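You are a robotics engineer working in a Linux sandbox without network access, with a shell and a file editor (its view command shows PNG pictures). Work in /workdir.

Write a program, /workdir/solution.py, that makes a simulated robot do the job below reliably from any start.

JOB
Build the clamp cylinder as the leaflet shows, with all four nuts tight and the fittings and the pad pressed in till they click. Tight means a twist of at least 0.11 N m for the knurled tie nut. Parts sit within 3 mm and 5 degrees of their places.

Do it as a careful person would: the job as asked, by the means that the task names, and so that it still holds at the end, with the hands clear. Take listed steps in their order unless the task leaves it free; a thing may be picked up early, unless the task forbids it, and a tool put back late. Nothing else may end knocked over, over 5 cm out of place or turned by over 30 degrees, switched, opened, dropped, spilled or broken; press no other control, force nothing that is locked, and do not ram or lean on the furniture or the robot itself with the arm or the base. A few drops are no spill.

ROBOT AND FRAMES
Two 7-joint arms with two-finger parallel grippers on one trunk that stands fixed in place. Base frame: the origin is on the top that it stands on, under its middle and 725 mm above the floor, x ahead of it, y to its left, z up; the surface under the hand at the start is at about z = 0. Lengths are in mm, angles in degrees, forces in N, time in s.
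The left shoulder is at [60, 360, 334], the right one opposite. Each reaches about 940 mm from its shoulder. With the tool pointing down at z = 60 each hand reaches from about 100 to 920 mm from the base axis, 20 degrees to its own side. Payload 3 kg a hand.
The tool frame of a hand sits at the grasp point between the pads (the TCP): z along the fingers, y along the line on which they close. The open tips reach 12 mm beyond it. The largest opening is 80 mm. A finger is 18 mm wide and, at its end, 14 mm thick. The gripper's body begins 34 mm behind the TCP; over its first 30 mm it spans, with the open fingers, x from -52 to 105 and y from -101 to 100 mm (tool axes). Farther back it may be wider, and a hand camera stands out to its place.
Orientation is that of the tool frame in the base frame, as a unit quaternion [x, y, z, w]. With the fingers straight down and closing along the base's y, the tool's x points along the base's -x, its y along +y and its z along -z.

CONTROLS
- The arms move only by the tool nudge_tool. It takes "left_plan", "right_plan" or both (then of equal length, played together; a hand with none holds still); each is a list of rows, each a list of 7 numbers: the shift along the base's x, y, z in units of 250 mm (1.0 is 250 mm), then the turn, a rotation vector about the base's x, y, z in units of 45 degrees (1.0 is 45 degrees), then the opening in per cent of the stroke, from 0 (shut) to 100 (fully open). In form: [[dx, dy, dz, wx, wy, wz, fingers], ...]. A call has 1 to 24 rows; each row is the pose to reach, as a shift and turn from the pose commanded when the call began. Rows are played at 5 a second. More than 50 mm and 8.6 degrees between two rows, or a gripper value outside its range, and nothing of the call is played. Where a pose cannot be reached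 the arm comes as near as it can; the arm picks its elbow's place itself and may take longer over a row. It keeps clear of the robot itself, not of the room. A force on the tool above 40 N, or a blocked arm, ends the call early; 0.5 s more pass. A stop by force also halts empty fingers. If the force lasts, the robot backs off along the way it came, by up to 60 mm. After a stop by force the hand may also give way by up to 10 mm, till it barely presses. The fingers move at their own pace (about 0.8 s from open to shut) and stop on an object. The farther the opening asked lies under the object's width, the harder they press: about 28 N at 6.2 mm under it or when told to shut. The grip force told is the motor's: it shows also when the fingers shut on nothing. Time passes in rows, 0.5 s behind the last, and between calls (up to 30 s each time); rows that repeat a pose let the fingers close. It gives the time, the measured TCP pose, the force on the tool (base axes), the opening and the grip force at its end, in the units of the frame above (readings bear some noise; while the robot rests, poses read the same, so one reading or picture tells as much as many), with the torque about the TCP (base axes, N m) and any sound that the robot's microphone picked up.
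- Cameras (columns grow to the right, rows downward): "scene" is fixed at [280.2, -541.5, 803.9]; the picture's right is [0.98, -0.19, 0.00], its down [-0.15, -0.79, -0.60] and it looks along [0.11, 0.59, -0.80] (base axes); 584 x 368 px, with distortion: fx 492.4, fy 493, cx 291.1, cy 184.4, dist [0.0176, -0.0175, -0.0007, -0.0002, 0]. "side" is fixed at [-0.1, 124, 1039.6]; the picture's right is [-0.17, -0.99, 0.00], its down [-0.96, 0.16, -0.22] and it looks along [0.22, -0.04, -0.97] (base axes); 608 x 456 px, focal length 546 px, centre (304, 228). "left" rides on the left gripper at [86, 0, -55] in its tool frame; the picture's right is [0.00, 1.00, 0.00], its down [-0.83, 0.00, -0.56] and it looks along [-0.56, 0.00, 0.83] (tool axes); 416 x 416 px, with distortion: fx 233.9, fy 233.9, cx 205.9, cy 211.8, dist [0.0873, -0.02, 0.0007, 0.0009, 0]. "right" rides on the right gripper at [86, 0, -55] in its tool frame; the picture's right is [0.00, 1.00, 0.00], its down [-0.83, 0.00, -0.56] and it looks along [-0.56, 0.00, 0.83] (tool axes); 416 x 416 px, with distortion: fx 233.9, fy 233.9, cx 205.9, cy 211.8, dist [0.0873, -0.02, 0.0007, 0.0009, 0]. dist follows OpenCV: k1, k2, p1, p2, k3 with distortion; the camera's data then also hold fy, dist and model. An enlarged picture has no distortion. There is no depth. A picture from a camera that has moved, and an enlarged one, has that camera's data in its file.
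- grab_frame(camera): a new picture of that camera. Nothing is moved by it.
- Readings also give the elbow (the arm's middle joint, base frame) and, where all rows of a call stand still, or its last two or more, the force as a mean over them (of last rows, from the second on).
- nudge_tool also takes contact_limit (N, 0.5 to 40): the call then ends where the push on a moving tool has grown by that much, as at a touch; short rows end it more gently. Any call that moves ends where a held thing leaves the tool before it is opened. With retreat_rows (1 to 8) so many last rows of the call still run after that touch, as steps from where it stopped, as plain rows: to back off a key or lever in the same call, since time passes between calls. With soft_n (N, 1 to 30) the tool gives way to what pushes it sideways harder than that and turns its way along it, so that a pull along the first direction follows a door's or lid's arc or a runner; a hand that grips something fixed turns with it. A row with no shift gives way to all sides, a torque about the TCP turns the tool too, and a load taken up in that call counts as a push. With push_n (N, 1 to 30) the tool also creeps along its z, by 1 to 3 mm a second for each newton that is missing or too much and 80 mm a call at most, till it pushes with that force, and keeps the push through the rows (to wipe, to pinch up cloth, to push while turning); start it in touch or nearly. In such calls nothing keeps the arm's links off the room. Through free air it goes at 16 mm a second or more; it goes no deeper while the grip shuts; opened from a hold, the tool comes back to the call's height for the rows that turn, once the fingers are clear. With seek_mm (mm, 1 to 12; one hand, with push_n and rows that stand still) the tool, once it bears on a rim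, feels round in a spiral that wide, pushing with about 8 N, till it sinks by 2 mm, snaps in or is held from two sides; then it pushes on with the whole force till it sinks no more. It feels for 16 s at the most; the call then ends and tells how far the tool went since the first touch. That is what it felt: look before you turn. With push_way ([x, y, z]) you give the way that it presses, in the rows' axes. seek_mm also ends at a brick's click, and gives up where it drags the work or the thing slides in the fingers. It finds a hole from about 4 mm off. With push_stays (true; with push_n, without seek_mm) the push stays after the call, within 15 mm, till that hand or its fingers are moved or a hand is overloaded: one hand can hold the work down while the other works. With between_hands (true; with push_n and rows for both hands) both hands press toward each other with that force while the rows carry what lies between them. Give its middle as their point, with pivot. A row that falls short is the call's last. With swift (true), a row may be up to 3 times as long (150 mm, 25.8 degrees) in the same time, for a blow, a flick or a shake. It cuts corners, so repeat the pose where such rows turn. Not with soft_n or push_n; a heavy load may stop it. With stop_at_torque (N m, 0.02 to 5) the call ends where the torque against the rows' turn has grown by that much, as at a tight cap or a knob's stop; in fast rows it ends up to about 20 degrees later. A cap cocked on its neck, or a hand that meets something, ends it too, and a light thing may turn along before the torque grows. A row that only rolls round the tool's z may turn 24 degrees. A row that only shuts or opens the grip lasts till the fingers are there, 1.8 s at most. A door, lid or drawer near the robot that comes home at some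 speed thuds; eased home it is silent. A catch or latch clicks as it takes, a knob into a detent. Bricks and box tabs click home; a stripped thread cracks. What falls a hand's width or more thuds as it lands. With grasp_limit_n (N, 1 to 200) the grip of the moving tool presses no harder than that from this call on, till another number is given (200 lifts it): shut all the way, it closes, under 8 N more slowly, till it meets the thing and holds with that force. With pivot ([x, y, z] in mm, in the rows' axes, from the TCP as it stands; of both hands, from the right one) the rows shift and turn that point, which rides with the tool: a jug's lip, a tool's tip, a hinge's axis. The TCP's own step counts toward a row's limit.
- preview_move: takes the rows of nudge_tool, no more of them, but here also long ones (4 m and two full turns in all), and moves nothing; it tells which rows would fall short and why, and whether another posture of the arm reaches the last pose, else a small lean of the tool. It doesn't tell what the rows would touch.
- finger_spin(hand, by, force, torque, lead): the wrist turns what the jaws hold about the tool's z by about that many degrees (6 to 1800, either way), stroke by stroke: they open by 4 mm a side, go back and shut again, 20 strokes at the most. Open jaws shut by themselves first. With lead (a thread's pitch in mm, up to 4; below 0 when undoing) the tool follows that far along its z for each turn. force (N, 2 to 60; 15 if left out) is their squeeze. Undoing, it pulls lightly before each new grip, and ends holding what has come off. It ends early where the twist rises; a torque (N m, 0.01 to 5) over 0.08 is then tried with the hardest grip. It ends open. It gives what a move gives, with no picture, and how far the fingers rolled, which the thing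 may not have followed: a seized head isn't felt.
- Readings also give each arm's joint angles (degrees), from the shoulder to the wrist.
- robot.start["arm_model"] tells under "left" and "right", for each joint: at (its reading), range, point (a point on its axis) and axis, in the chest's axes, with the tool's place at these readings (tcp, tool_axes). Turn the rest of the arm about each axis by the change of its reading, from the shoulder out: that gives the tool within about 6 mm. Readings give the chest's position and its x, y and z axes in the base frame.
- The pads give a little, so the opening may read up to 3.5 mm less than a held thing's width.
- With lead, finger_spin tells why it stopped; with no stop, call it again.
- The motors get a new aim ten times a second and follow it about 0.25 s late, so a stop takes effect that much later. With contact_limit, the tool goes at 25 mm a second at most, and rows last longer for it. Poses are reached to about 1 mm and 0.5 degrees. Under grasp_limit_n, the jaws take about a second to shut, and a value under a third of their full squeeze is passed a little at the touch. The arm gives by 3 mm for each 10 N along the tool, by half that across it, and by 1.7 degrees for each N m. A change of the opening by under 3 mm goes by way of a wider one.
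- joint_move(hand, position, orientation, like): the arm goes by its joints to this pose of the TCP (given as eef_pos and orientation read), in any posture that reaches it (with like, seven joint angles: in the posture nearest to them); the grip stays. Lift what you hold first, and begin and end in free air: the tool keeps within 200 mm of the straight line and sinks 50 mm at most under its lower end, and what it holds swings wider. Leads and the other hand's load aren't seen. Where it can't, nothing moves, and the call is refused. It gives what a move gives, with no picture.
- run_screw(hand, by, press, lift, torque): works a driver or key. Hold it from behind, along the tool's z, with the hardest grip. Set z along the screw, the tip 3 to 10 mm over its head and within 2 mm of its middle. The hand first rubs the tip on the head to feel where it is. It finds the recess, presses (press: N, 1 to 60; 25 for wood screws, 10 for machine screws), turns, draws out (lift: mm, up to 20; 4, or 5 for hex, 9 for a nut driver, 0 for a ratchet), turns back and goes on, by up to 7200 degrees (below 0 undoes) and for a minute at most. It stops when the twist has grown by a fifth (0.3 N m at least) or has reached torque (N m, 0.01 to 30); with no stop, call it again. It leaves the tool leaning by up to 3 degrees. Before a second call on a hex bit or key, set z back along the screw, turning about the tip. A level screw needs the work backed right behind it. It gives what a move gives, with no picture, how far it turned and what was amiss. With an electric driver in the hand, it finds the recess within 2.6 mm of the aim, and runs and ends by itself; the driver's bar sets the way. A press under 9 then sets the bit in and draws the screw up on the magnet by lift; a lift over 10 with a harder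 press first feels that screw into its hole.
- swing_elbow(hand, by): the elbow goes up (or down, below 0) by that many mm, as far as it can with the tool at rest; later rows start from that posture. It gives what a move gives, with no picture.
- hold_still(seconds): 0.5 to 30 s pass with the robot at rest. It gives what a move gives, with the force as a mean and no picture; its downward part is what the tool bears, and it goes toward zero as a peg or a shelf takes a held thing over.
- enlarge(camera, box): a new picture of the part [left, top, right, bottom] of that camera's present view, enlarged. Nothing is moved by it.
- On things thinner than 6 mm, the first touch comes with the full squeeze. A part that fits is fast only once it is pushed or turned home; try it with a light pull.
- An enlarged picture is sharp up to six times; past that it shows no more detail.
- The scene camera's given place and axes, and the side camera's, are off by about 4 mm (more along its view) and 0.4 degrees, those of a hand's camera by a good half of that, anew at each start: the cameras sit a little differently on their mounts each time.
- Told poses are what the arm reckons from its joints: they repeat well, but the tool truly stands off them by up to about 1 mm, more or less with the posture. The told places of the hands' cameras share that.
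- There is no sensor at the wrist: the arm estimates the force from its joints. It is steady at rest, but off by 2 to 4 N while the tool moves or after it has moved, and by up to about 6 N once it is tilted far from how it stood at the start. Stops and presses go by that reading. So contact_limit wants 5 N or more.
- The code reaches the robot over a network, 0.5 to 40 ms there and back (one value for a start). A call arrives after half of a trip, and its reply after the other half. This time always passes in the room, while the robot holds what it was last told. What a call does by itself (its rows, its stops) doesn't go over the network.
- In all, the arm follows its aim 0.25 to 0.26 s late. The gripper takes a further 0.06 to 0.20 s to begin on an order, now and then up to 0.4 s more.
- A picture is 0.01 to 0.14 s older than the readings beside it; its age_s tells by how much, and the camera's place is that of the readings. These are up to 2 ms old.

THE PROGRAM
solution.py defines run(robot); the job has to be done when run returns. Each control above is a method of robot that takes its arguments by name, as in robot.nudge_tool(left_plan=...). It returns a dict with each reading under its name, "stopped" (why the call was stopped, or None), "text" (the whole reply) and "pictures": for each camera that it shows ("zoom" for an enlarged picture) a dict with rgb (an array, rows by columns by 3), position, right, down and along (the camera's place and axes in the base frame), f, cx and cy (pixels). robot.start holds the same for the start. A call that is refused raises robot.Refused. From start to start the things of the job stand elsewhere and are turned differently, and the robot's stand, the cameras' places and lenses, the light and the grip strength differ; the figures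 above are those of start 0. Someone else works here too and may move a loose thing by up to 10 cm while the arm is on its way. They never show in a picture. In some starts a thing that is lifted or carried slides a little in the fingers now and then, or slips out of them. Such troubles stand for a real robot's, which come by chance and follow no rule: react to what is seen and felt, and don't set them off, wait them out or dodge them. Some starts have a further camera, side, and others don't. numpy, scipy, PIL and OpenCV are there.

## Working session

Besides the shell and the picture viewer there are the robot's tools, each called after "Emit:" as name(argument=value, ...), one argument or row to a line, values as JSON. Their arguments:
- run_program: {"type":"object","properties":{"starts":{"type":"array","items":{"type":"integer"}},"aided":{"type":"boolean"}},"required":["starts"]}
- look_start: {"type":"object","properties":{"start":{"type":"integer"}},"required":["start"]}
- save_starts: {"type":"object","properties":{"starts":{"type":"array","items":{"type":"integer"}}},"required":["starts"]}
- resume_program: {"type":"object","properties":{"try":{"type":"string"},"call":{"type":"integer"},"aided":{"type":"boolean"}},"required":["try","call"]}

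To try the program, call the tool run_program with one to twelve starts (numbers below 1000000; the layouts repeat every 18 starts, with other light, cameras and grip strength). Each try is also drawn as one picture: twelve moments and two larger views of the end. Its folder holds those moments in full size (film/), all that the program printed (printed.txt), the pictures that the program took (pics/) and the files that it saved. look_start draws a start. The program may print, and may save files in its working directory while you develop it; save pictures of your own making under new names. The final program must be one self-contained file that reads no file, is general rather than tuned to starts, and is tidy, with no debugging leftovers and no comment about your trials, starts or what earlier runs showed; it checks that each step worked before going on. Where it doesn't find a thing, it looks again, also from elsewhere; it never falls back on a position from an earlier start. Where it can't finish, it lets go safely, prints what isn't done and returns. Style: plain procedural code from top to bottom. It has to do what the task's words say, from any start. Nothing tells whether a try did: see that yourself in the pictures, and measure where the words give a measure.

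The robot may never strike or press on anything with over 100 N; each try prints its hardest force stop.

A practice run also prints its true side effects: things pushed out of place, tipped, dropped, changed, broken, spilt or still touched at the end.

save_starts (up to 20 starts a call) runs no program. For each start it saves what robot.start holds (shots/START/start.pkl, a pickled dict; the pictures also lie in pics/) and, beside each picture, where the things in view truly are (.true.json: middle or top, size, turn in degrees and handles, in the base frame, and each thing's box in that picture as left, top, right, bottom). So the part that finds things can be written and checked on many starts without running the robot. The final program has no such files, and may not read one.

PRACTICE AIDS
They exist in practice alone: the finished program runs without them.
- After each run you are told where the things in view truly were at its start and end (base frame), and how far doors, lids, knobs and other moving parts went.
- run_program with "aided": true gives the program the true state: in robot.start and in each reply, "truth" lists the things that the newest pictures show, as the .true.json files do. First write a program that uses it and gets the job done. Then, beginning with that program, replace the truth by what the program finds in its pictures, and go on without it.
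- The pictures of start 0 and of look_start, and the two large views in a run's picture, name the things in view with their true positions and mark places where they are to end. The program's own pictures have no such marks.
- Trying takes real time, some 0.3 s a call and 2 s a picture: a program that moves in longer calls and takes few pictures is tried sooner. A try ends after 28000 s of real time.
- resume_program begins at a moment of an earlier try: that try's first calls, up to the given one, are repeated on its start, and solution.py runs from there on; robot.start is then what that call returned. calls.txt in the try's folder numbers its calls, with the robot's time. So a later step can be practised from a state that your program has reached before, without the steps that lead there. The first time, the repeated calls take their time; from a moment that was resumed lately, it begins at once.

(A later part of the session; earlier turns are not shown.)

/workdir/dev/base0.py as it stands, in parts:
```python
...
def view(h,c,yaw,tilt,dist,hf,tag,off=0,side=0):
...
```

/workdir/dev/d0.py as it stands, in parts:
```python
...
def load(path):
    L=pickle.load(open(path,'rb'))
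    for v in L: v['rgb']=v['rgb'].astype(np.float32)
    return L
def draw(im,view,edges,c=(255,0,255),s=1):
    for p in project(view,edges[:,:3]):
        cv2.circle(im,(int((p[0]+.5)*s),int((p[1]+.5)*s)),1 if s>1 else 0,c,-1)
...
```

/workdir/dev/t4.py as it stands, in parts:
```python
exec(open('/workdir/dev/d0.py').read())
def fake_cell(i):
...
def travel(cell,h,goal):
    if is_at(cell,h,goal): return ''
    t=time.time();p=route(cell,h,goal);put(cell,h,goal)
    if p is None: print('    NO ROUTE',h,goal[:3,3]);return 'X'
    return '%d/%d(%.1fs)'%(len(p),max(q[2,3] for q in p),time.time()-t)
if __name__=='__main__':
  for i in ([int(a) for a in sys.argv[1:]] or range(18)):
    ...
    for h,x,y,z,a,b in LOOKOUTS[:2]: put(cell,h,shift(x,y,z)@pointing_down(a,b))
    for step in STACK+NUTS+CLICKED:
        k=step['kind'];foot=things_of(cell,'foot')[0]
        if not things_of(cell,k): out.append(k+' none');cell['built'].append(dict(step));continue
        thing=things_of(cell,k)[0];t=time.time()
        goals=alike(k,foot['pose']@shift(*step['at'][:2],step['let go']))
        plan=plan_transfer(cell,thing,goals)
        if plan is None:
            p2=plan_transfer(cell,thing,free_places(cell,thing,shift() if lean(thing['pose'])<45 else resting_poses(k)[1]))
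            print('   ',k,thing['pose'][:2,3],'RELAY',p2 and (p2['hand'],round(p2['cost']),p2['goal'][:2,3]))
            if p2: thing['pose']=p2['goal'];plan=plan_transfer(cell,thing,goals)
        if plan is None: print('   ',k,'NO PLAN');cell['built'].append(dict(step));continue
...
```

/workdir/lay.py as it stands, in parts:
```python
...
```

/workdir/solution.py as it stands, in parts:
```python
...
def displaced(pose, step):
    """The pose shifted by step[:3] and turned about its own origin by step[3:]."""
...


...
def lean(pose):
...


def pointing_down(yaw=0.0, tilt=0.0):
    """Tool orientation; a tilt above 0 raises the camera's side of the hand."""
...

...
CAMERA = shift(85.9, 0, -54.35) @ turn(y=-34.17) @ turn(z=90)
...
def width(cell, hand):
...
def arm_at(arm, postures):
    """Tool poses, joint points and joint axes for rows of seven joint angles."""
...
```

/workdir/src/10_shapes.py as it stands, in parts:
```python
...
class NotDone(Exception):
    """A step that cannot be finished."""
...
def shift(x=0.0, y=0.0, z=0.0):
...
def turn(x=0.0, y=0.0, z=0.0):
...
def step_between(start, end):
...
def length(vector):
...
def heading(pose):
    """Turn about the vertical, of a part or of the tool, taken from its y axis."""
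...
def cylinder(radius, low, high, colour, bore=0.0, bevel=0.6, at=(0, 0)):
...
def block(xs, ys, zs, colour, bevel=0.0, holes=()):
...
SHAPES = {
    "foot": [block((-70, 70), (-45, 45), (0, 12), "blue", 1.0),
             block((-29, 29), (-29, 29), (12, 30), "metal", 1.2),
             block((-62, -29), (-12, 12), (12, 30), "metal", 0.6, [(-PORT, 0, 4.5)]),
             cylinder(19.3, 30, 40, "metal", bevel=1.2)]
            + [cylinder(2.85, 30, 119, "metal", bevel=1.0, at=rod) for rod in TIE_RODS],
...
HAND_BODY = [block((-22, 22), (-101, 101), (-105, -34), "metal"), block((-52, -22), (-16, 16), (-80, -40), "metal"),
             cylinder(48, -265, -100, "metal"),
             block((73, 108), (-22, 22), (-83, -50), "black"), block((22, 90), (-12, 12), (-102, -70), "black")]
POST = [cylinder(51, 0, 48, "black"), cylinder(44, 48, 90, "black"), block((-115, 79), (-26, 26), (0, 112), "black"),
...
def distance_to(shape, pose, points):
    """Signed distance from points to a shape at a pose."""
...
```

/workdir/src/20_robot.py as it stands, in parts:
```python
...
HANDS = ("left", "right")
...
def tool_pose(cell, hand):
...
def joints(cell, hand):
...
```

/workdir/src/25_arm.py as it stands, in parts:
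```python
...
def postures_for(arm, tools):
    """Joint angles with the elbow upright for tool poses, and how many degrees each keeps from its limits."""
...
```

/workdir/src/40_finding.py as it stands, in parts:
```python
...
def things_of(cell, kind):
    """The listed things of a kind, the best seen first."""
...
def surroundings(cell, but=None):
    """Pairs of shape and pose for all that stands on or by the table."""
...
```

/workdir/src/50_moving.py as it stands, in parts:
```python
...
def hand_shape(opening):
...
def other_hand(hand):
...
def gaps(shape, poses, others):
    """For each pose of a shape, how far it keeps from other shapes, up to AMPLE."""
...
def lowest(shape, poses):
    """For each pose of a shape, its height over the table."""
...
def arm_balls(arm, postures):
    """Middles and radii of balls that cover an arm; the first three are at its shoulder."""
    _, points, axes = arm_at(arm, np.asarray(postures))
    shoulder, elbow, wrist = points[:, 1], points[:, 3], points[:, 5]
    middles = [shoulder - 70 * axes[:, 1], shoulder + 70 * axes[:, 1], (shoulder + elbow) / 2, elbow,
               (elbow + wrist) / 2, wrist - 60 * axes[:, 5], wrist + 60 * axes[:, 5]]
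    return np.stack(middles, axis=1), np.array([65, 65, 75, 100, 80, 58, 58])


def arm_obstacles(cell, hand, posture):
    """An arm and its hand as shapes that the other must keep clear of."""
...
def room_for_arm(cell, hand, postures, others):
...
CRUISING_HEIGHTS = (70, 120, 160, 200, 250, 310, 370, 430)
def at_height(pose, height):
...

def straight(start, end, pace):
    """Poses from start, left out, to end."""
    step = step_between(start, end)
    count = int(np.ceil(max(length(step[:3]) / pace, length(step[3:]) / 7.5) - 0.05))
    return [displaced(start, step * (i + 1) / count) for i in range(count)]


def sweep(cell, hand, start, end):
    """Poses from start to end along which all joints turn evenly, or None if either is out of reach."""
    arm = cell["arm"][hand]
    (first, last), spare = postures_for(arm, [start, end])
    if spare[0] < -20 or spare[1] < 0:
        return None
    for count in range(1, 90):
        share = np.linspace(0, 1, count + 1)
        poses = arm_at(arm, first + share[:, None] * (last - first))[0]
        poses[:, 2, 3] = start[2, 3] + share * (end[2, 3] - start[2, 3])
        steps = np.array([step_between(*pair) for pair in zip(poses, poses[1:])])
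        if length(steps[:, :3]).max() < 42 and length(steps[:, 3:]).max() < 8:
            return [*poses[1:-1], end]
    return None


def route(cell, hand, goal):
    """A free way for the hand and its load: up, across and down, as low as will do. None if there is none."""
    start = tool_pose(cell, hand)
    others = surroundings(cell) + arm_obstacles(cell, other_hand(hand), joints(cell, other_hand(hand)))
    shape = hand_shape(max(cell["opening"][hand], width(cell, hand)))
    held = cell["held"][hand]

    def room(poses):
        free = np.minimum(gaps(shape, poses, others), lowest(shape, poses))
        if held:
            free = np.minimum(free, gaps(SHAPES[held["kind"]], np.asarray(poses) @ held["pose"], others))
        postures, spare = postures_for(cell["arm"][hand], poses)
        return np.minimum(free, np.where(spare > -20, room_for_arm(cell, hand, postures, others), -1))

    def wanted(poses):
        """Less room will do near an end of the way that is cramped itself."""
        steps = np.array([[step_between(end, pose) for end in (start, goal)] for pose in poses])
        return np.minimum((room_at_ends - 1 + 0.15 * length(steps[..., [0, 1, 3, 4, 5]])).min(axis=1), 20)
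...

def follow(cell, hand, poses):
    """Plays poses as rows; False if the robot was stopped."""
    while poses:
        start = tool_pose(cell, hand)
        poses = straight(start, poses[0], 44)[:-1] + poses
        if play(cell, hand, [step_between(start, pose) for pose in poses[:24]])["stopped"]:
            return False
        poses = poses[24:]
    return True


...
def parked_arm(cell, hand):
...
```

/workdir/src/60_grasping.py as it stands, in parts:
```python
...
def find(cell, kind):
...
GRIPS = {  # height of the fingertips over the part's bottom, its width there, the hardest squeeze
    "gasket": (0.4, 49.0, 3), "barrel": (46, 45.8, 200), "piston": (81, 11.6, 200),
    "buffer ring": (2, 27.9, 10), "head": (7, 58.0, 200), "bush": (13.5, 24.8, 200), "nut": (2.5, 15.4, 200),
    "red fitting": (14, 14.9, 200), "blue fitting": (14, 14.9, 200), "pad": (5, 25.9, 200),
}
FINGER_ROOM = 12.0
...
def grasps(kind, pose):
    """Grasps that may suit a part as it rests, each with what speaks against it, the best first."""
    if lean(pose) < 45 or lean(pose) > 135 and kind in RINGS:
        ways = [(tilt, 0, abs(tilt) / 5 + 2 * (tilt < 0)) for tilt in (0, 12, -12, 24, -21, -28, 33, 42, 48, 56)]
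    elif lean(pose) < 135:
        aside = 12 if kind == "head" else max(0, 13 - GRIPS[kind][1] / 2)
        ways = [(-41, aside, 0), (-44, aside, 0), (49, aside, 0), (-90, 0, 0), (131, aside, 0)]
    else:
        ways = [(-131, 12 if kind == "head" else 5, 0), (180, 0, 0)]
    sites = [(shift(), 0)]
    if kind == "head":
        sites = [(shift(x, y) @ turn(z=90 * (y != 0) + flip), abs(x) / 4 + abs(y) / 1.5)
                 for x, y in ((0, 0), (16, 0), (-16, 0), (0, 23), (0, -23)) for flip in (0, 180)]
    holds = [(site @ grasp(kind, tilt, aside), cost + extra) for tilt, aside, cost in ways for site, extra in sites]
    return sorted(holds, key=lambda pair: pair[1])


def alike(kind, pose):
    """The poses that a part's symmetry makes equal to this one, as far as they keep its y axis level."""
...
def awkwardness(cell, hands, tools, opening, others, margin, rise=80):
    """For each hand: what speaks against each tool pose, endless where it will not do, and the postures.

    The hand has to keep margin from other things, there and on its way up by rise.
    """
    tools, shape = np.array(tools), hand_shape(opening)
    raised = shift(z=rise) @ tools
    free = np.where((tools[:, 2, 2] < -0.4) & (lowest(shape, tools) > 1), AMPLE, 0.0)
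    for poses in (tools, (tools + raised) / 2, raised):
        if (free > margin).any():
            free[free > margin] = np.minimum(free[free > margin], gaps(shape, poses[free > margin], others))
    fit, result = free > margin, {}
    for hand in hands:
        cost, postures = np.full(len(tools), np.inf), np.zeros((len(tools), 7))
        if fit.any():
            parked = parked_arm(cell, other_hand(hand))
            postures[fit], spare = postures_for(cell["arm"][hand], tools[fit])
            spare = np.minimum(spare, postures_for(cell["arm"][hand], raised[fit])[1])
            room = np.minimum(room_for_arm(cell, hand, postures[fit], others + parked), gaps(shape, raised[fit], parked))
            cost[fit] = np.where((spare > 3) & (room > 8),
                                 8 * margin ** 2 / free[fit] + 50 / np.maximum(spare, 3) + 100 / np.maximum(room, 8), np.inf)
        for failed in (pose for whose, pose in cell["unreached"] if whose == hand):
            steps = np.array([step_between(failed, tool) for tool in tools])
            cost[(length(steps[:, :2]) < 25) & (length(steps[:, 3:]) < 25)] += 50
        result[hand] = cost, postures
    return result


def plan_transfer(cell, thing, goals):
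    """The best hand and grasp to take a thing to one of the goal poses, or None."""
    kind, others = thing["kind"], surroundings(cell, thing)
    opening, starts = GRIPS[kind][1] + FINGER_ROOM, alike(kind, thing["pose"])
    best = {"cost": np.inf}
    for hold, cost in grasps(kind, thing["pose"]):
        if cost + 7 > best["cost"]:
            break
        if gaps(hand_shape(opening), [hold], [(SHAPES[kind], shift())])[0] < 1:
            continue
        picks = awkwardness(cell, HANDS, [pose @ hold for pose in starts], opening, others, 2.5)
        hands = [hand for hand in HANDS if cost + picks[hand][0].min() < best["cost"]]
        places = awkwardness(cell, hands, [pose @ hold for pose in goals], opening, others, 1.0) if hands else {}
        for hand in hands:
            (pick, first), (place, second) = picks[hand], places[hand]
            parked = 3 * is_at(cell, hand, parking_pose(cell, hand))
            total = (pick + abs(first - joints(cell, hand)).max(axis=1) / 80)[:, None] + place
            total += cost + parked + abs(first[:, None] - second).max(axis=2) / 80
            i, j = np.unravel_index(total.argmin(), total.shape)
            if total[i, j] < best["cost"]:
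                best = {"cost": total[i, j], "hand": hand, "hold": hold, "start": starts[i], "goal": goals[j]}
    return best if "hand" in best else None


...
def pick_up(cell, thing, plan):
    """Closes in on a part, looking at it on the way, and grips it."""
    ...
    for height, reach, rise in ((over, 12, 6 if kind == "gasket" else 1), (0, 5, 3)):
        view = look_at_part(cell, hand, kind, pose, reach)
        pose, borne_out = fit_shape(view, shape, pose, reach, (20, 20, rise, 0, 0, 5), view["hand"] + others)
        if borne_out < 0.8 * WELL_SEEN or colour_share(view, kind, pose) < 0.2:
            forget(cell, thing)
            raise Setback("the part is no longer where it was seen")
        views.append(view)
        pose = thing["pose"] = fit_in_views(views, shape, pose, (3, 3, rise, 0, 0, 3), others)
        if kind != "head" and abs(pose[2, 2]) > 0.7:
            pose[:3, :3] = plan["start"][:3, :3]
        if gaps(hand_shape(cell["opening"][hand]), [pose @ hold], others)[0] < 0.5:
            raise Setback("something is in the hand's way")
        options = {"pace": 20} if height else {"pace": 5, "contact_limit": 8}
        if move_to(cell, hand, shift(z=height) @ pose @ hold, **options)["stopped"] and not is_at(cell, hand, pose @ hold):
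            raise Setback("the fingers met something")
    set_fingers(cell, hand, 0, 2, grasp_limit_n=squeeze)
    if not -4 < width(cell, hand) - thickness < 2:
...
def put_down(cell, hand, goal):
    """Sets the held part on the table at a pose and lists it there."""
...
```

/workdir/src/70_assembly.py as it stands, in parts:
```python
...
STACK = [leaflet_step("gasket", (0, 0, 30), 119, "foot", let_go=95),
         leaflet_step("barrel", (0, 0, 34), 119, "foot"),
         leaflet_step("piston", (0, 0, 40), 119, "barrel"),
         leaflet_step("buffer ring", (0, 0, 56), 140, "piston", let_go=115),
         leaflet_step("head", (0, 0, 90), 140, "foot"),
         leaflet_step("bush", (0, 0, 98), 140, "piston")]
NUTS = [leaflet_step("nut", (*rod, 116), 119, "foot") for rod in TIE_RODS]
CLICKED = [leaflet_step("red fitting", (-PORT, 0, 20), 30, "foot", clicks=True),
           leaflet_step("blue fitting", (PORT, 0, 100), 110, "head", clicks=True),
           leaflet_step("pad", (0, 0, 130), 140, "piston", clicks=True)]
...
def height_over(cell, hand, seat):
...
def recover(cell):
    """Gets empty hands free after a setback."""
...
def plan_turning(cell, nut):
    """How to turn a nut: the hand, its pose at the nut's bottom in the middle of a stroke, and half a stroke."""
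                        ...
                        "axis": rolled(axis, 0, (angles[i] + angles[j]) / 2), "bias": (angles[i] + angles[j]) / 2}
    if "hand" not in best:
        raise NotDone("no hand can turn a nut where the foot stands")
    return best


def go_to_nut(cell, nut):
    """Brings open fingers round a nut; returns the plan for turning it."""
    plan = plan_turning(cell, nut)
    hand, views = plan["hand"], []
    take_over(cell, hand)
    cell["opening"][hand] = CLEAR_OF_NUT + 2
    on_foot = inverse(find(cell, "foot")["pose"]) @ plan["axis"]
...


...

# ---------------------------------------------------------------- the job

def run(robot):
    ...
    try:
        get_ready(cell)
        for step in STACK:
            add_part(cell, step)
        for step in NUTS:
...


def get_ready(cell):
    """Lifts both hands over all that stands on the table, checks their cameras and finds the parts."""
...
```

View /tmp/m.png

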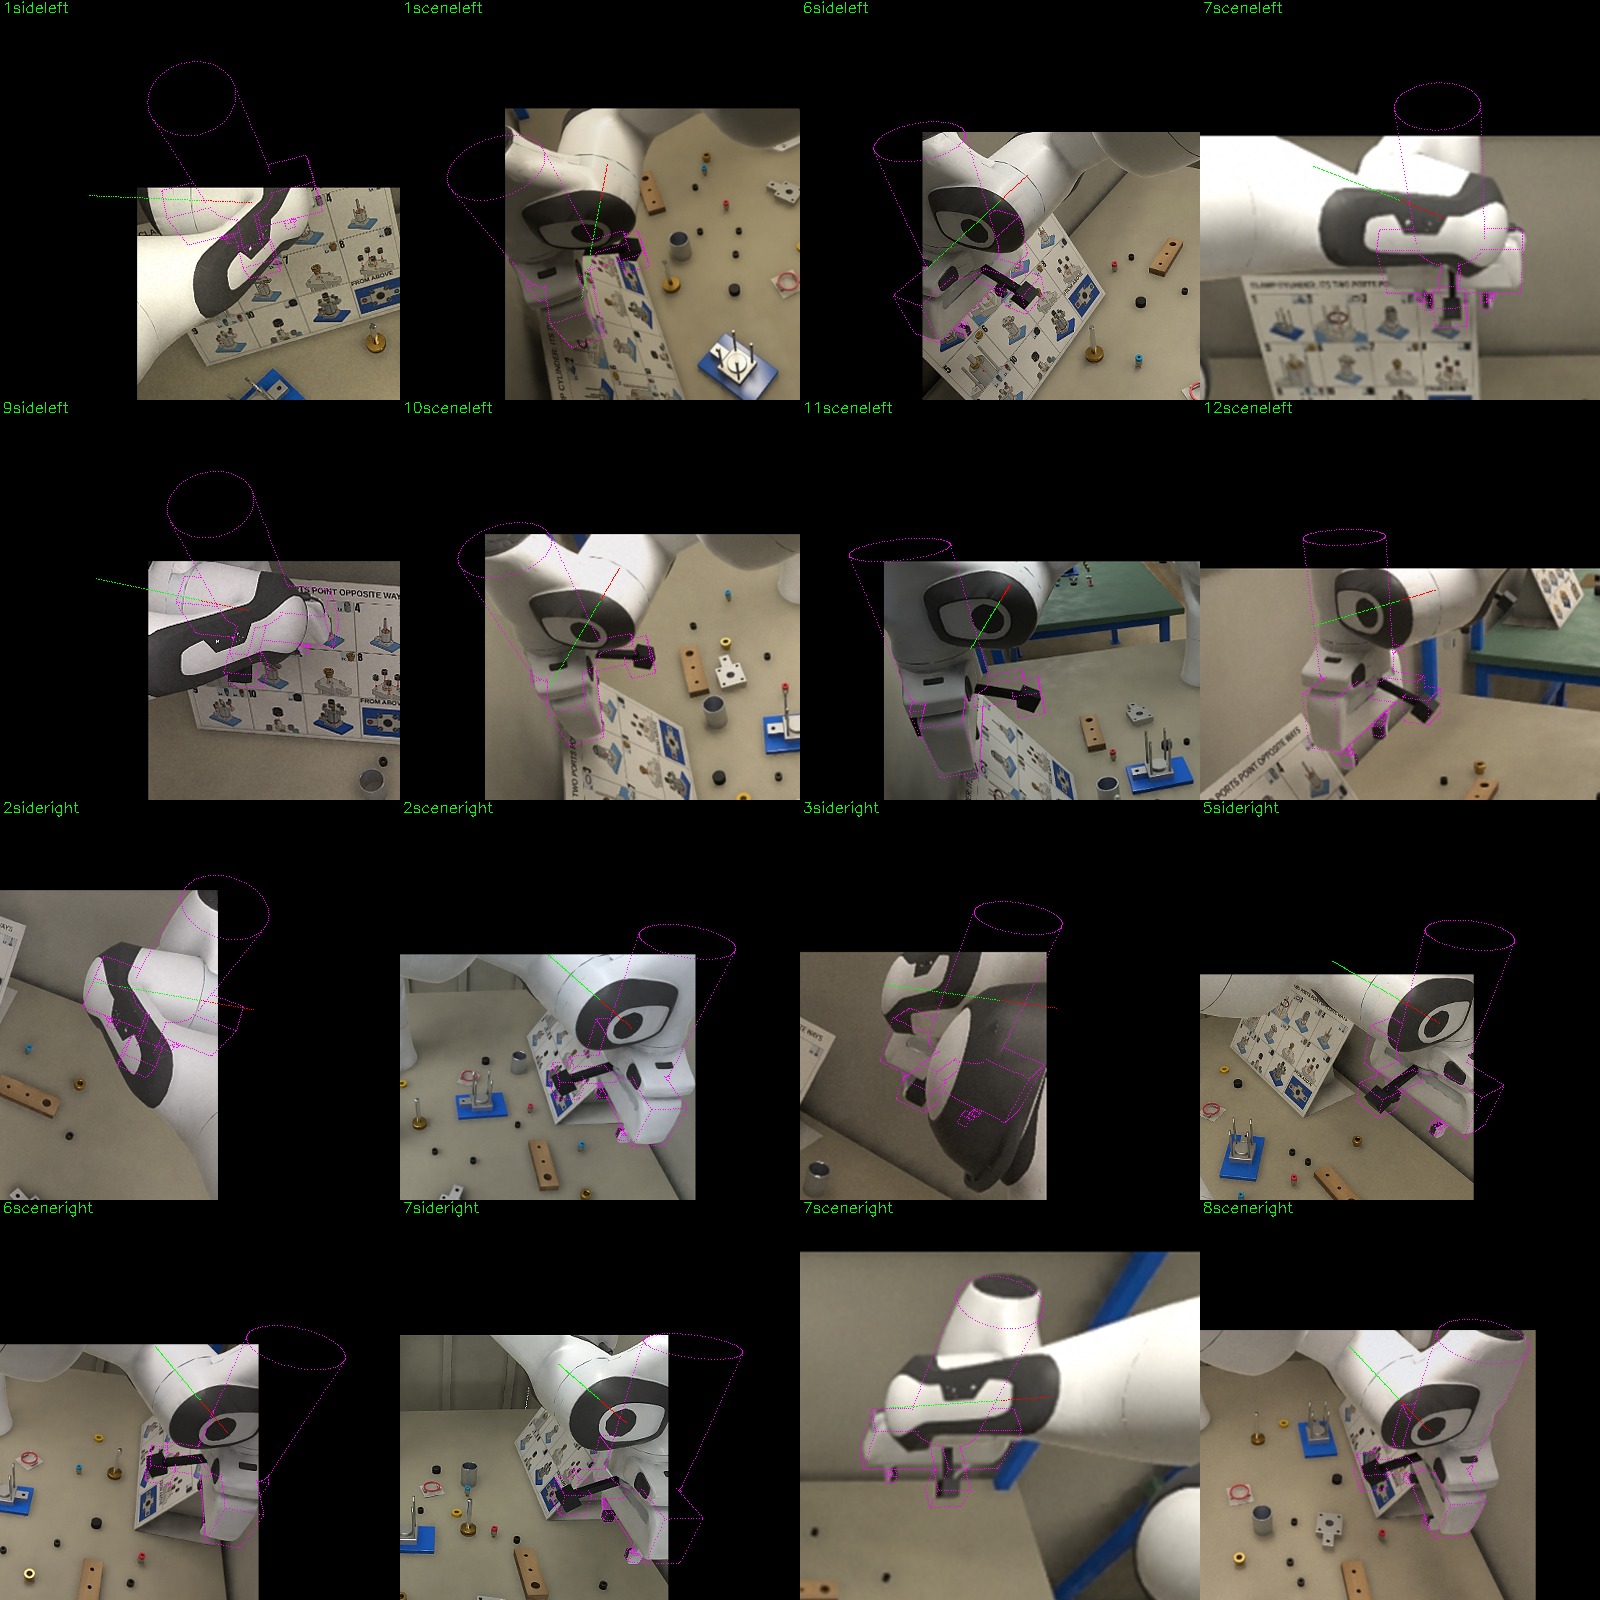

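```bash
cd /workdir && python3 - <<'E'
p='/workdir/src/10_shapes.py';s=open(p).read()
s=s.replace('''             cylinder(48, -265, -100, "metal"),
''','''             block((-28, 28), (-90, 90), (-160, -105), "metal"), cylinder(47, -275, -105, "metal"),
''')
open(p,'w').write(s)
p='/workdir/src/50_moving.py';s=open(p).read()
s=s.replace('''    middles = [shoulder - 70 * axes[:, 1], shoulder + 70 * axes[:, 1], (shoulder + elbow) / 2, elbow,
               (elbow + wrist) / 2, wrist - 60 * axes[:, 5], wrist + 60 * axes[:, 5]]
    return np.stack(middles, axis=1), np.array([65, 65, 75, 100, 80, 58, 58])
''','''    inward = -np.sign(arm["point"][0, 1]) * axes[:, 5]
    middles = [shoulder - 70 * axes[:, 1], shoulder + 70 * axes[:, 1], (shoulder + elbow) / 2, elbow,
               (elbow + wrist) / 2 + 35 * inward, wrist, wrist + 78 * inward]
    return np.stack(middles, axis=1), np.array([62, 62, 75, 100, 80, 60, 56])
''')
open(p,'w').write(s)
p='/workdir/src/60_grasping.py';s=open(p).read()
s=s.replace('''    "gasket": (0.4, 49.0, 3), "barrel"''','''    "foot": (101, 65.1, 200), "gasket": (0.4, 49.0, 3), "barrel"''')
s=s.replace('''    holds = [(site @ grasp''','''    if kind == "foot":
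        sites = [(turn(z=spin), 0) for spin in (45, 135, 225, 315)]
    holds = [(site @ grasp''')
s=s.replace('''    if kind == "head":
        return [pose]''','''    if not SHAPES[kind][0]["round"]:
        return [pose]''')
s=s.replace('''if kind != "head" and abs(pose[2, 2]) > 0.7:''','''if shape[0]["round"] and abs(pose[2, 2]) > 0.7:''')
s=s.replace('''def plan_transfer(''','''def can_be_gripped(cell, kind, pose, others, margin):
    opening, poses = GRIPS[kind][1] + FINGER_ROOM, alike(kind, pose)
    return any(np.isfinite(cost).any() for hold, _ in grasps(kind, pose) for cost, _ in
               awkwardness(cell, HANDS, [pose @ hold for pose in poses], opening, others, margin).values())


def plan_transfer(''')
s=s.replace('''        if gaps(hand_shape(opening), [hold], [(SHAPES[kind], shift())])[0] < 1:
            continue
''','')
s=s.replace('''    return sorted(holds, key=lambda pair: pair[1])
''','''    free = gaps(hand_shape(GRIPS[kind][1] + FINGER_ROOM), [hold for hold, _ in holds], [(SHAPES[kind], shift())])
    return sorted((pair for pair, gap in zip(holds, free) if gap > 1), key=lambda pair: pair[1])
''')
open(p,'w').write(s)
p='/workdir/src/70_assembly.py';s=open(p).read()
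s=s.replace('''    if "hand" not in best:
        raise NotDone("no hand can turn a nut where the foot stands")
    return best
''','''    return best if "hand" in best else None
''')
s=s.replace('''    plan = plan_turning(cell, nut)
    hand, views''','''    plan = plan_turning(cell, nut)
    if plan is None:
        raise NotDone("no hand can turn a nut where the foot stands")
    hand, views''')
s=s.replace('''# ---------------------------------------------------------------- the job
''','''# ---------------------------------------------------------------- the foot

def is_workable(cell, pose):
    """Whether the hands could do every step with the foot at a pose."""
    loose = [thing for thing in cell["things"] if thing["kind"] != "foot"]
    foot = {"kind": "foot", "pose": pose, "support": 1.0}
    early = dict(cell, things=loose + [foot], built=STACK)
    late = dict(early, things=[thing for thing in loose if thing["kind"] not in GRIPS] + [foot])
    neighbours = [thing for thing in loose if thing["kind"] in GRIPS and length((thing["pose"] - pose)[:2, 3]) < 250]
    return (all(can_be_gripped(late, step["kind"], pose @ shift(*step["at"]), surroundings(late), 3) for step in CLICKED)
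            and all(plan_turning(late, nut) for nut in NUTS)
            and all(can_be_gripped(early, thing["kind"], thing["pose"], surroundings(early, thing), 3)
                    for thing in neighbours))


def better_places(cell, foot):
    """Free poses for the foot, first those that lie near and leave room round it and before its port."""
    poses = np.array([shift(x, y) @ turn(z=heading(foot["pose"]) + yaw) for x in range(200, 581, 20)
                      for y in range(-240, 341, 20) for yaw in range(-100, 101, 25)])
    fixed = surroundings(dict(cell, things=things_of(cell, "leaflet")))
    spots = poses[:, None, :3, 3] + np.array([[0, 0, 120], [-130, 0, 90]]) @ poses[:, :3, :3].transpose(0, 2, 1)
    room = np.min([distance_to(shape, at, spots) for shape, at in fixed], axis=0)
    steps = np.array([step_between(foot["pose"], pose) for pose in poses])
    merit = np.minimum(room - [220, 130], 0).sum(axis=1) - 0.4 * length(steps[:, :2]) - 0.4 * abs(steps[:, 5])
    chosen = []
    for pose in poses[np.argsort(-merit)]:
        if all(length(step_between(other, pose)) > 45 for other in chosen):
            if gaps(SHAPES["foot"][:1], [pose], surroundings(cell, foot))[0] > 15:
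                chosen.append(pose)
                yield pose


def place_foot(cell):
    """Leaves the foot where it stands, unless it is too cramped there."""
    for _ in range(5):
        try:
            foot = find(cell, "foot")
            if is_workable(cell, foot["pose"]):
                return
            plans = (plan_transfer(cell, foot, [pose]) for pose in itertools.islice(better_places(cell, foot), 15)
                     if is_workable(cell, pose))
            plan = next(filter(None, plans), None)
            if plan is None:
                return
            pick_up(cell, foot, plan)
            put_down(cell, plan["hand"], plan["goal"])
            return
        except Setback:
            recover(cell)


# ---------------------------------------------------------------- the job
''')
s=s.replace('''        get_ready(cell)
''','''        get_ready(cell)
        place_foot(cell)
''')
open(p,'w').write(s)
p='/workdir/dev/t4.py';s=open(p).read()
s=s.replace('''    for step in STACK+NUTS+CLICKED:
''','''    foot=things_of(cell,'foot')[0]
    if not is_workable(cell,foot['pose']):
        for n,P in enumerate(itertools.islice(better_places(cell,foot),15)):
            if is_workable(cell,P):
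                pl=plan_transfer(cell,foot,[P]);print('    FOOT',n,step_between(foot['pose'],P),pl and (pl['hand'],pl['cost'],round(np.degrees(np.arcsin(pl['hold'][2,0])))),round(time.time()-T0))
                if pl: foot['pose']=P;break
    print('    check %.0fs'%(time.time()-T0))
    for step in STACK+NUTS+CLICKED:
''')
open(p,'w').write(s)
E
(python3 dev/t4.py 0 4 7 1  > /tmp/o1 2>&1 &  python3 dev/t4.py 12 14 10 6 > /tmp/o2 2>&1; wait); cat /tmp/o1 /tmp/o2
```

```text
layout 0 [328. 106.]
    check 2s
    NO ROUTE right [283.26  76.95 107.29]
    gask R-12 c19, barr R56 c27, pist R24 c20, buff R12 c17, head L c21, bush L12 c22, nut L c18, (L0 46), nut R12 c20, (R0 46), nut R c13, (R0 46), nut R12 c18, (R0 46), red  R42 c28, blue R c16, pad R c13 32s
layout 4 [309. 385.]
    FOOT 4 [  11. -125.    0.    0.    0.   50.] ('right', np.float64(21.91958564601729), 42) 10
    check 10s
    gask R c13, barr R c12, pist R c17, buff R48 c28, head R24 c23, bush R c16, nut R c15, (R0 46), nut R c13, (R0 46), nut L33 c25, (R0 46), nut L33 c22, (R0 46), red  R48 c35, blue R c14, pad R24 c18 31s
layout 7 [172. -22.]
    FOOT 0 [ 108. -118.    0.    0.    0.    0.] ('left', np.float64(16.853093073265313), 24) 5
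    check 5s
    gask R12 c20, barr R12 c21, pist L c17, buff L c15, head L c14, bush L12 c26, nut L24 c19, (L0 46), nut L c13, (L0 46), nut L12 c17, (L0 46), nut L c14, (L0 46), red  L42 c25, blue L12 c18, pad L42 c23 24s
layout 1 [401. 284.]
    check 1s
    NO ROUTE left [401.54 283.11 209.86]
    gask R c13, barr R c13, pist R c12, buff R12 c19, head L12 c24, bush L33 c27, nut L12 c19, (R0 46), nut L c15, (R0 46), nut L c18, (L0 46), nut R c17, (R0 46), red  R42 c23, blue L24 c25, pad R c16 22s
layout 12 [151. -84.]
    FOOT 0 [ 189. -116.    0.    0.    0.    0.] ('left', np.float64(15.826638455313702), 12) 4
    check 4s
    NO ROUTE left [ 286.68 -207.96  106.62]
    gask L12 c25, barr L c12, pist L24 c19, buff R42 c25, head L24 c23, bush L c15, nut L c15, (L0 46), nut L c13, (L0 46), nut L c12, (L0 40), nut L c12, (L0 46), red  L56 c26, blue L c14, pad R33 c24 25s
layout 14 [312. 285.]
    FOOT 2 [68. -5.  0.  0.  0.  0.] ('right', np.float64(15.416663987209201), 12) 10
    check 10s
    gask R24 c20, barr L12 c23, pist R c16, buff R48 c28, head R12 c44, bush R c16, nut R c13, (R0 46), nut R c13, (R0 46), nut R c16, (R0 46), nut R c14, (R0 46), red  R48 c32, blue R-12 c21, pad L24 c22 36s
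layout 10 [218.  83.]
    FOOT 1 [ 42.  -3.   0.   0.   0. -50.] ('right', np.float64(13.283126053889973), 0) 10
    check 10s
    gask R c15, barr R c13, pist R24 c19, buff R c13, head R24 c30, bush L12 c24, nut R-12 c23, (R0 46), nut R48 c29, (R0 46), nut R33 c21, (R0 46), nut R12 c19, (R0 46), red  R42 c26, blue L33 c28, pad R c16 31s
layout 6 [194.  62.]
    check 3s
    head [ 112.45 -205.82] RELAY ('left', 41, array([340.,  60.]))
    gask R c16, barr R24 c36, pist R12 c16, buff R12 c18, head R c18, bush R12 c24, nut R12 c16, (L0 46), nut R c13, (R0 40), nut L24 c23, (L6 46), nut L12 c17, (R0 46), red  L42 c24, blue L24 c23, pad L12 c17 31s
```

```bash
cd /workdir && cat > /tmp/a.py <<'E'
import sys;sys.argv=['x','0','1']
src=open('/workdir/dev/t4.py').read()
src=src.replace("    if p is None: print('    NO ROUTE'","    if p is None: route2(cell,h,goal,st)\n    if p is None: print('    NO ROUTE'").replace("t=time.time();p=route(","st=tool_pose(cell,h);t=time.time();p=route(")
src=src.replace("if __name__","""def route2(cell,h,goal,st):
    print(st[:3,3],postures_for(cell['arm'][h],[st,goal]))
    others=surroundings(cell)+arm_obstacles(cell,other_hand(h),joints(cell,other_hand(h)))
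    for H in CRUISING_HEIGHTS:
        a,b=at_height(st,H),at_height(goal,H);l=sweep(cell,h,a,b)
        if not l: print(H,postures_for(cell['arm'][h],[a,b]));continue
        P=straight(st,a,25)+l+straight(b,goal,30);q,s=postures_for(cell['arm'][h],P)
        print(H,gaps(hand_shape(15),P,others).astype(int),room_for_arm(cell,h,q,others).min(),s.min())
if __name__""")
exec(src)
E
python3 /tmp/a.py
```

```text
layout 0 [328. 106.]
    check 2s
[354.51 270.24  57.29] (array([[  74.25,   60.26,    0.  ,   67.16,  -37.92,   77.5 ,  -46.84],
       [  62.96,   13.63,    0.  ,  140.95, -121.46,   23.08,  -33.17]]), array([35.16, 33.05]))
70 [ 16  10  12  18  18   8  -4 -13 -21 -21 -19 -16 -10  -7  11] -8.073318360455076 33.05163421876699
120 [ 16  16  16   6  -1  -4   3   7   4  -4  -2 -11 -12 -12  -5  -5  11  11] -47.858533892257356 32.30953856846651
160 [16 16 16 16 16  7  0 -4 -5 -4  1 12 22 23 21 21 12 10 30 12 11] -50.544778758672905 30.044984374710197
200 [16 16 16 16 16 16  7  1 -1 -1  2 11 27 30 30 30 30 30 30 30 27 11 11] -53.52525473583893 27.852131750437252
250 [16 16 16 16 16 16 22 27 24 16 10  8 12 26 30 30 30 30 30 30 30 30 30 13 11] -57.63997593125152 25.40913483657789
310 [16 16 16 16 16 16 20 26 27 27 12 23 30 30 30 30 30 30 30 30 30 30 30 30 30 30 30 14 11] -56.873977745502 24.03808718522245
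370 [ 16  16  16  16  16  16  22  27  27  22   3  -9 -17 -13  -6   6  25  30  30  30  30  30  30  30  30  30  30  30  30  30  14  11] -57.6163435574398 22.505442343177123
430 [ 16  16  16  16  16  17  23  27  27  15  -2 -12 -17 -17 -17 -15 -10   0  17  30  30  30  30  30  30  30  30  30  30  30  30  30  30  30  14  11] -56.043853557258984 4.743548859852552
    NO ROUTE right [283.26  76.95 107.29]
    gask R-12 c19, barr R56 c27, pist R24 c20, buff R12 c17, head L c21, bush L12 c22, nut L c18, (L0 46), nut R12 c20, (R0 46), nut R c13, (R0 46), nut R12 c18, (R0 46), red  R42 c28, blue R c16, pad R c13 29s
layout 1 [401. 284.]
    check 1s
[ 110.44 -106.99   49.86] (array([[  77.73,   21.68,    0.  ,  143.35,  -51.06,    6.42, -104.87],
       [  15.84,  -18.41,    0.  ,  156.89,  -10.58,   50.82,  -35.81]]), array([30.65, 17.11]))
70 [23 30 30 30 30 30 30 30 30 30 30 30 30 30 30 30 30 30 30 30 30 30 30 30] -0.7394575987399179 17.111560606898166
120 [23 30 30 30 30 30 30 30 30 30 30 30 30 30 30 30 30 30 30 30 30 30 30 30 30] -27.859410181894262 17.111560606898166
160 [23 29 30 30 30 30 30 30 30 30 30 30 30 30 30 30 30 30 30 30 30 30 30 30 30 30 30] -39.9619121271624 17.111560606898166
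200 [23 30 30 30 30 30 30 30 30 30 30 30 30 30 30 30 30 30 30 30 30 30 30 30 30 30 30 30] -47.261060440326474 17.111560606898166
250 [23 30 30 30 30 30 30 30 30 30 30 30 30 30 30 30 30 30 30 30 30 30 30 30 30 30 30 30 30 30 30 30] -52.95656599914901 17.111560606898166
310 [23 30 30 30 30 30 30 30 30 30 30 30 30 30 30 30 30 30 30 30 30 30 30 30 30 30 30 30 30 30 30 30 30 30 30 30 30] -57.278246521663156 17.111560606898166
370 [23 30 30 30 30 30 30 30 30 30 30 17  0 23 30 30 30 30 30 30 30 30 30 30 30 30 30 30 30 30 30 30 30 30 30 30 30 30 30 30 30] -60.219790407537815 17.111560606898166
430 [23 30 30 30 30 30 30 30 30 30 30 27  4  0  0 -9 12 30 30 30 30 30 30 30 30 30 30 30 30 30 30 30 30 30 30 30 30 30 30 30 30 30 30 30 30 30] -62.43527111363147 17.111560606898166
    NO ROUTE left [401.54 283.11 209.86]
    gask R c13, barr R c13, pist R c12, buff R12 c19, head L12 c24, bush L33 c27, nut L12 c19, (R0 46), nut L c15, (R0 46), nut L c18, (L0 46), nut R c17, (R0 46), red  R42 c23, blue L24 c25, pad R c16 22s
```

```bash
cd /workdir && python3 - <<'E'
p='/workdir/src/50_moving.py';s=open(p).read()
a=s.index('def straight(');b=s.index('def follow')
s=s[:a]+'''def straight(start, end, pace):
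    """Poses from start, left out, to end."""
    step = step_between(start, end)
    count = int(np.ceil(max(length(step[:3]) / pace, length(step[3:]) / 7.5) - 0.02))
    return [displaced(start, step * (i + 1) / count) for i in range(count)]


def beeline(arm, start, end):
    """Poses on a straight way from start to end, or None if the arm cannot follow it."""
    poses = straight(start, end, 42)
    postures, spare = postures_for(arm, [start] + poses)
    smooth = abs(np.diff(postures, axis=0)).max(initial=0) < 25
    return poses if smooth and spare.min() >= min(spare[0], 1) else None


def sweep(arm, start, end):
    """Poses from start to end along which all joints turn evenly, or None if either is out of reach."""
    (first, last), spare = postures_for(arm, [start, end])
    for count in range(1, 90) if spare[0] > -20 and spare[1] > 0 else ():
        share = np.linspace(0, 1, count + 1)
        poses = arm_at(arm, first + share[:, None] * (last - first))[0]
        poses[:, 2, 3] = start[2, 3] + share * (end[2, 3] - start[2, 3])
        steps = np.array([step_between(*pair) for pair in zip(poses, poses[1:])])
        if length(steps[:, :3]).max() < 42 and length(steps[:, 3:]).max() < 8:
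            return [*poses[1:-1], end]
    return None


def ways(arm, start, goal):
    """Ways that the arm can take: up, across and down, the low and direct ones first."""
    midway = shift(370, 100 * np.sign(arm["point"][0, 1])) @ pointing_down()
    for detour, height, across in itertools.product((0, 1, 2), CRUISING_HEIGHTS, (beeline, sweep)):
        stops = [at_height(pose, height if detour < 2 else 0) for pose in (start, goal)]
        stops[1:1] = [at_height(midway, height)] * (detour > 0)
        legs = [across(arm, *pair) for pair in zip(stops, stops[1:])]
        if all(leg is not None for leg in legs):
            yield straight(start, stops[0], 25) + sum(legs, []) + straight(stops[-1], goal, 30)


def route(cell, hand, goal):
    """The first way to a goal that leaves the hand and its load enough room, else the roomiest free one, else None."""
    start, held = tool_pose(cell, hand), cell["held"][hand]
    others = surroundings(cell) + arm_obstacles(cell, other_hand(hand), joints(cell, other_hand(hand)))
    shape = hand_shape(max(cell["opening"][hand], width(cell, hand)))

    def room(poses):
        free = np.minimum(gaps(shape, poses, others), lowest(shape, poses))
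        if held:
            free = np.minimum(free, gaps(SHAPES[held["kind"]], np.asarray(poses) @ held["pose"], others))
        postures, spare = postures_for(cell["arm"][hand], poses)
        return np.minimum(free, np.where(spare > -20, room_for_arm(cell, hand, postures, others), -1))

    def wanted(poses):
        """Less room will do near the ends of the way."""
        steps = np.array([[step_between(end, pose) for end in (start, goal)] for pose in poses])
        return np.minimum((at_ends - 1 + 0.15 * length(steps[..., [0, 1, 3, 4, 5]])).min(axis=1), 20)

    at_ends = np.minimum(room([start, goal]), 6)
    best, least_lack = None, 15
    for poses in ways(cell["arm"][hand], start, goal):
        samples = poses + [displaced(a, step_between(a, b) / 2) for a, b in zip([start] + poses, poses)]
        free = room(samples)
        lack = (wanted(samples) - free).max()
        if lack < least_lack - 1 and free.min() > min(at_ends.min() - 1, 3):
            best, least_lack = poses, lack
        if least_lack < 1:
            break
    return best


'''+s[b:]
open(p,'w').write(s)
p='/workdir/src/60_grasping.py';s=open(p).read()
a=s.index('            parked = parked_arm(');b=s.index('        for failed in')
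s=s[:a]+'''            parked, both = parked_arm(cell, other_hand(hand)), np.vstack([tools[fit], raised[fit]])
            angles, spare = postures_for(cell["arm"][hand], both)
            room = np.minimum(room_for_arm(cell, hand, angles, others + parked), gaps(shape, both, parked))
            strain = 50 / np.maximum(spare, 3) + 100 / np.maximum(room, 8) + np.maximum(abs(angles[:, 4]) - 50, 0) / 8
            strain[(spare < 3) | (room < 8)] = np.inf
            cost[fit] = strain.reshape(2, -1).max(axis=0) + 8 * margin ** 2 / free[fit]
            postures[fit] = angles[:fit.sum()]
'''+s[b:]
open(p,'w').write(s)
E
cat > dev/dbg.py <<'E'


# ======== development only
import pickle,time,traceback
np.set_printoptions(precision=1,suppress=True,linewidth=200)
LOG=[];_T0=time.time();_C={}
def _p(*a): print('%6.1f'%_C['cell']['reading']['t'] if _C else '',*a)
def _pose(P): return '%s h%.0f l%.0f'%(P[:3,3],heading(P),lean(P))
_take=take_view
def take_view(cell,hand,box):
    v=_take(cell,hand,box); LOG.append(dict(v,rgb=v['rgb'].astype(np.uint8),side=hand,t=cell['reading']['t'],n=len(LOG),things=[dict(t) for t in cell['things']],built=[dict(b) for b in cell['built']],held=dict(cell['held'][hand] or {}),by=[f.name for f in traceback.extract_stack()[-6:-1]]));v['n']=len(LOG)-1;_C['calls']=_C.get('calls',0)+1;return v
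_call=call
def call(cell,control,**k):
    _C['cell']=cell;_C['calls']=_C.get('calls',0)+1
    try: r=_call(cell,control,**k)
    except cell['robot'].Refused as e: _p('   REFUSED',control,str(e)[:300]);raise
    h=k.get('hand') or ('left' if 'left_plan' in k else 'right')
    if control!='hold_still':
        _p('   #%d'%_C['calls'],h[0],control[:5],len(k.get(h+'_plan',[])),{a:b for a,b in k.items() if a in('contact_limit','push_n','seek_mm')} or '',r[h+'_eef_pos'],'F',r[h+'_contact_force'],'w',r[h+'_width'],r[h+'_grip_force'],np.array(r[h+'_joint angles']).astype(int),r.get('heard') or '',(r['stopped'] or '')[11:110])
    if r.get('truth'): _C['truth']=r['truth']
    return r
def _wrap(name,after=None,before=None):
    f=globals()[name]
    def g(*a,**k):
        t=time.time()
        if before: _p(name,before(*a,**k))
        try: r=f(*a,**k)
        except (Setback,NotDone) as e:
            if not hasattr(e,'told'): e.told=1;_p('!! %s in %s: %s'%(type(e).__name__,name,e));_C.setdefault('events',[]).append('%.0f %s: %s'%(_C['cell']['reading']['t'],_C.get('kind'),e))
            raise
        if after: _p(' ',name,after(r,*a,**k),'(%.1fs)'%(time.time()-t))
        return r
    globals()[name]=g
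def _mark(cell,tag):
    _C['kind']=tag
    pickle.dump({k:v for k,v in cell.items() if k not in('robot','reading')},open('cell_%d.pkl'%_C.get('calls',0),'wb'))
    return '========== %s call %d real %.0f'%(tag,_C.get('calls',0),time.time()-_T0)
_wrap('recognise',lambda r,c,v,kinds,px:'v%d %s -> %s'%(v['n'],kinds,r and (r['kind'],round(r['support'],2),_pose(r['pose']))))
_wrap('find_leaflet',lambda r,v:(round(r['support'],2),r['pose'] is not None and _pose(r['pose'])))
_wrap('forget',lambda r,c,t:t['kind'])
_wrap('calibrate_camera',lambda r,c,h:(round(r,2),step_between(CAMERA,c['mount'][h])))
_wrap('plan_transfer',lambda r,c,t,g:r and (r['hand'],round(r['cost']),'tilt %.0f'%(180-lean(r['hold'])),_pose(t['pose'])))
_wrap('route',lambda r,c,h,g:r and len(r))
_wrap('is_workable',lambda r,c,p:(r,_pose(p)))
_wrap('seen_in_hand',lambda r,c,h:step_between(c['held'][h]['pose'],r))
_wrap('check_grip',lambda r,c,h:c['held'][h]['pose'][:3,3])
_wrap('fit_in_views',lambda r,v,s,p,*a:(_pose(r),step_between(p,r)))
_wrap('line_up',lambda r,*a:_pose(r))
_wrap('lower',lambda r,c,h,s,z:'want %.1f got %.1f off %s'%(z,height_over(c,h,s),((tool_pose(c,h)@c['held'][h]['pose'])-s)[:2,3]))
_wrap('centre_on_nut',lambda r,c,p:'gap %.2f axis %s'%(r,p['axis'][:3,3]))
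_wrap('twist_reading',lambda r,*a:'%.3f'%r)
_wrap('add_part',None,lambda c,s:_mark(c,s['kind']))
_wrap('place_foot',None,lambda c:_mark(c,'foot'))
_wrap('go_to_nut',lambda r,*a:(r['hand'],r['half'],r['bias']),lambda c,n:_mark(c,'turning'))
for _n in ('travel','pick_up','set_in','put_down','make_handy','run_down','tighten','find'): _wrap(_n)
_fit=fit_shape
def fit_shape(view,shape,pose,*a,**k):
    r=_fit(view,shape,pose,*a,**k);who=traceback.extract_stack()[-2].name
    if who!='<genexpr>': _p('    fit',who,'v%s'%view.get('n'),'%.2f'%r[1],step_between(pose,r[0]))
    return r
_run=run
def run(robot):
    try: _run(robot)
    except Exception: traceback.print_exc(file=__import__('sys').stdout);_C.setdefault('events',[]).append(traceback.format_exc()[-400:])
    finally:
        for v in LOG: v['rgb']=cv2.imencode('.png',v['rgb'])[1]
        pickle.dump(LOG,open('log.pkl','wb'))
    print(' '*3000)
    print('END t=%.0f real=%.0f built=%d'%(_C['cell']['reading']['t'],time.time()-_T0,len(_C['cell']['built'])),_C.get('events',[])[:8])
E
cat > mk.sh <<'E'
#!/bin/bash
# mk.sh [extra files]: solution.py = src + extras
cd /workdir; cat src/*.py "$@" > solution.py; python3 -c "import ast;ast.parse(open('/workdir/solution.py').read())"; wc -l solution.py
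E
chmod +x mk.sh; ./mk.sh dev/dbg.py
python3 - <<'E'
p='/workdir/dev/d0.py';s=open(p).read()
s=s.replace("v['rgb']=v['rgb'].astype(np.float32)","v['rgb']=(v['rgb'] if v['rgb'].ndim==3 else cv2.imdecode(v['rgb'],1))")
s=s.replace("def draw(","def fl(v): return dict(v,rgb=v['rgb'].astype(np.float32))\ndef draw(")
open(p,'w').write(s)
E
python3 dev/t4.py 0 1 ; df -h /workdir | tail -1
```

```text
1658 solution.py
layout 0 [328. 106.]
    check 2s
    gask R-12 c20, barr R33 c27, pist R24 c20, buff R12 c18, head L c21, bush L12 c22, nut L c18, (L0 46), nut R24 c22, (R0 46), nut R c13, (R0 46), nut R12 c18, (R0 46), red  L42 c34, blue L c17, pad R c18 24s
layout 1 [401. 284.]
    check 1s
    gask R c13, barr R c13, pist R c12, buff R-21 c21, head L42 c47, bush L33 c27, nut L12 c19, (R0 46), nut L c15, (R0 46), nut L c18, (L0 46), nut R c17, (R0 46), red  R42 c25, blue L12 c25, pad R c16 19s
/dev/vda        252G  1.9G   80G   3% /
```

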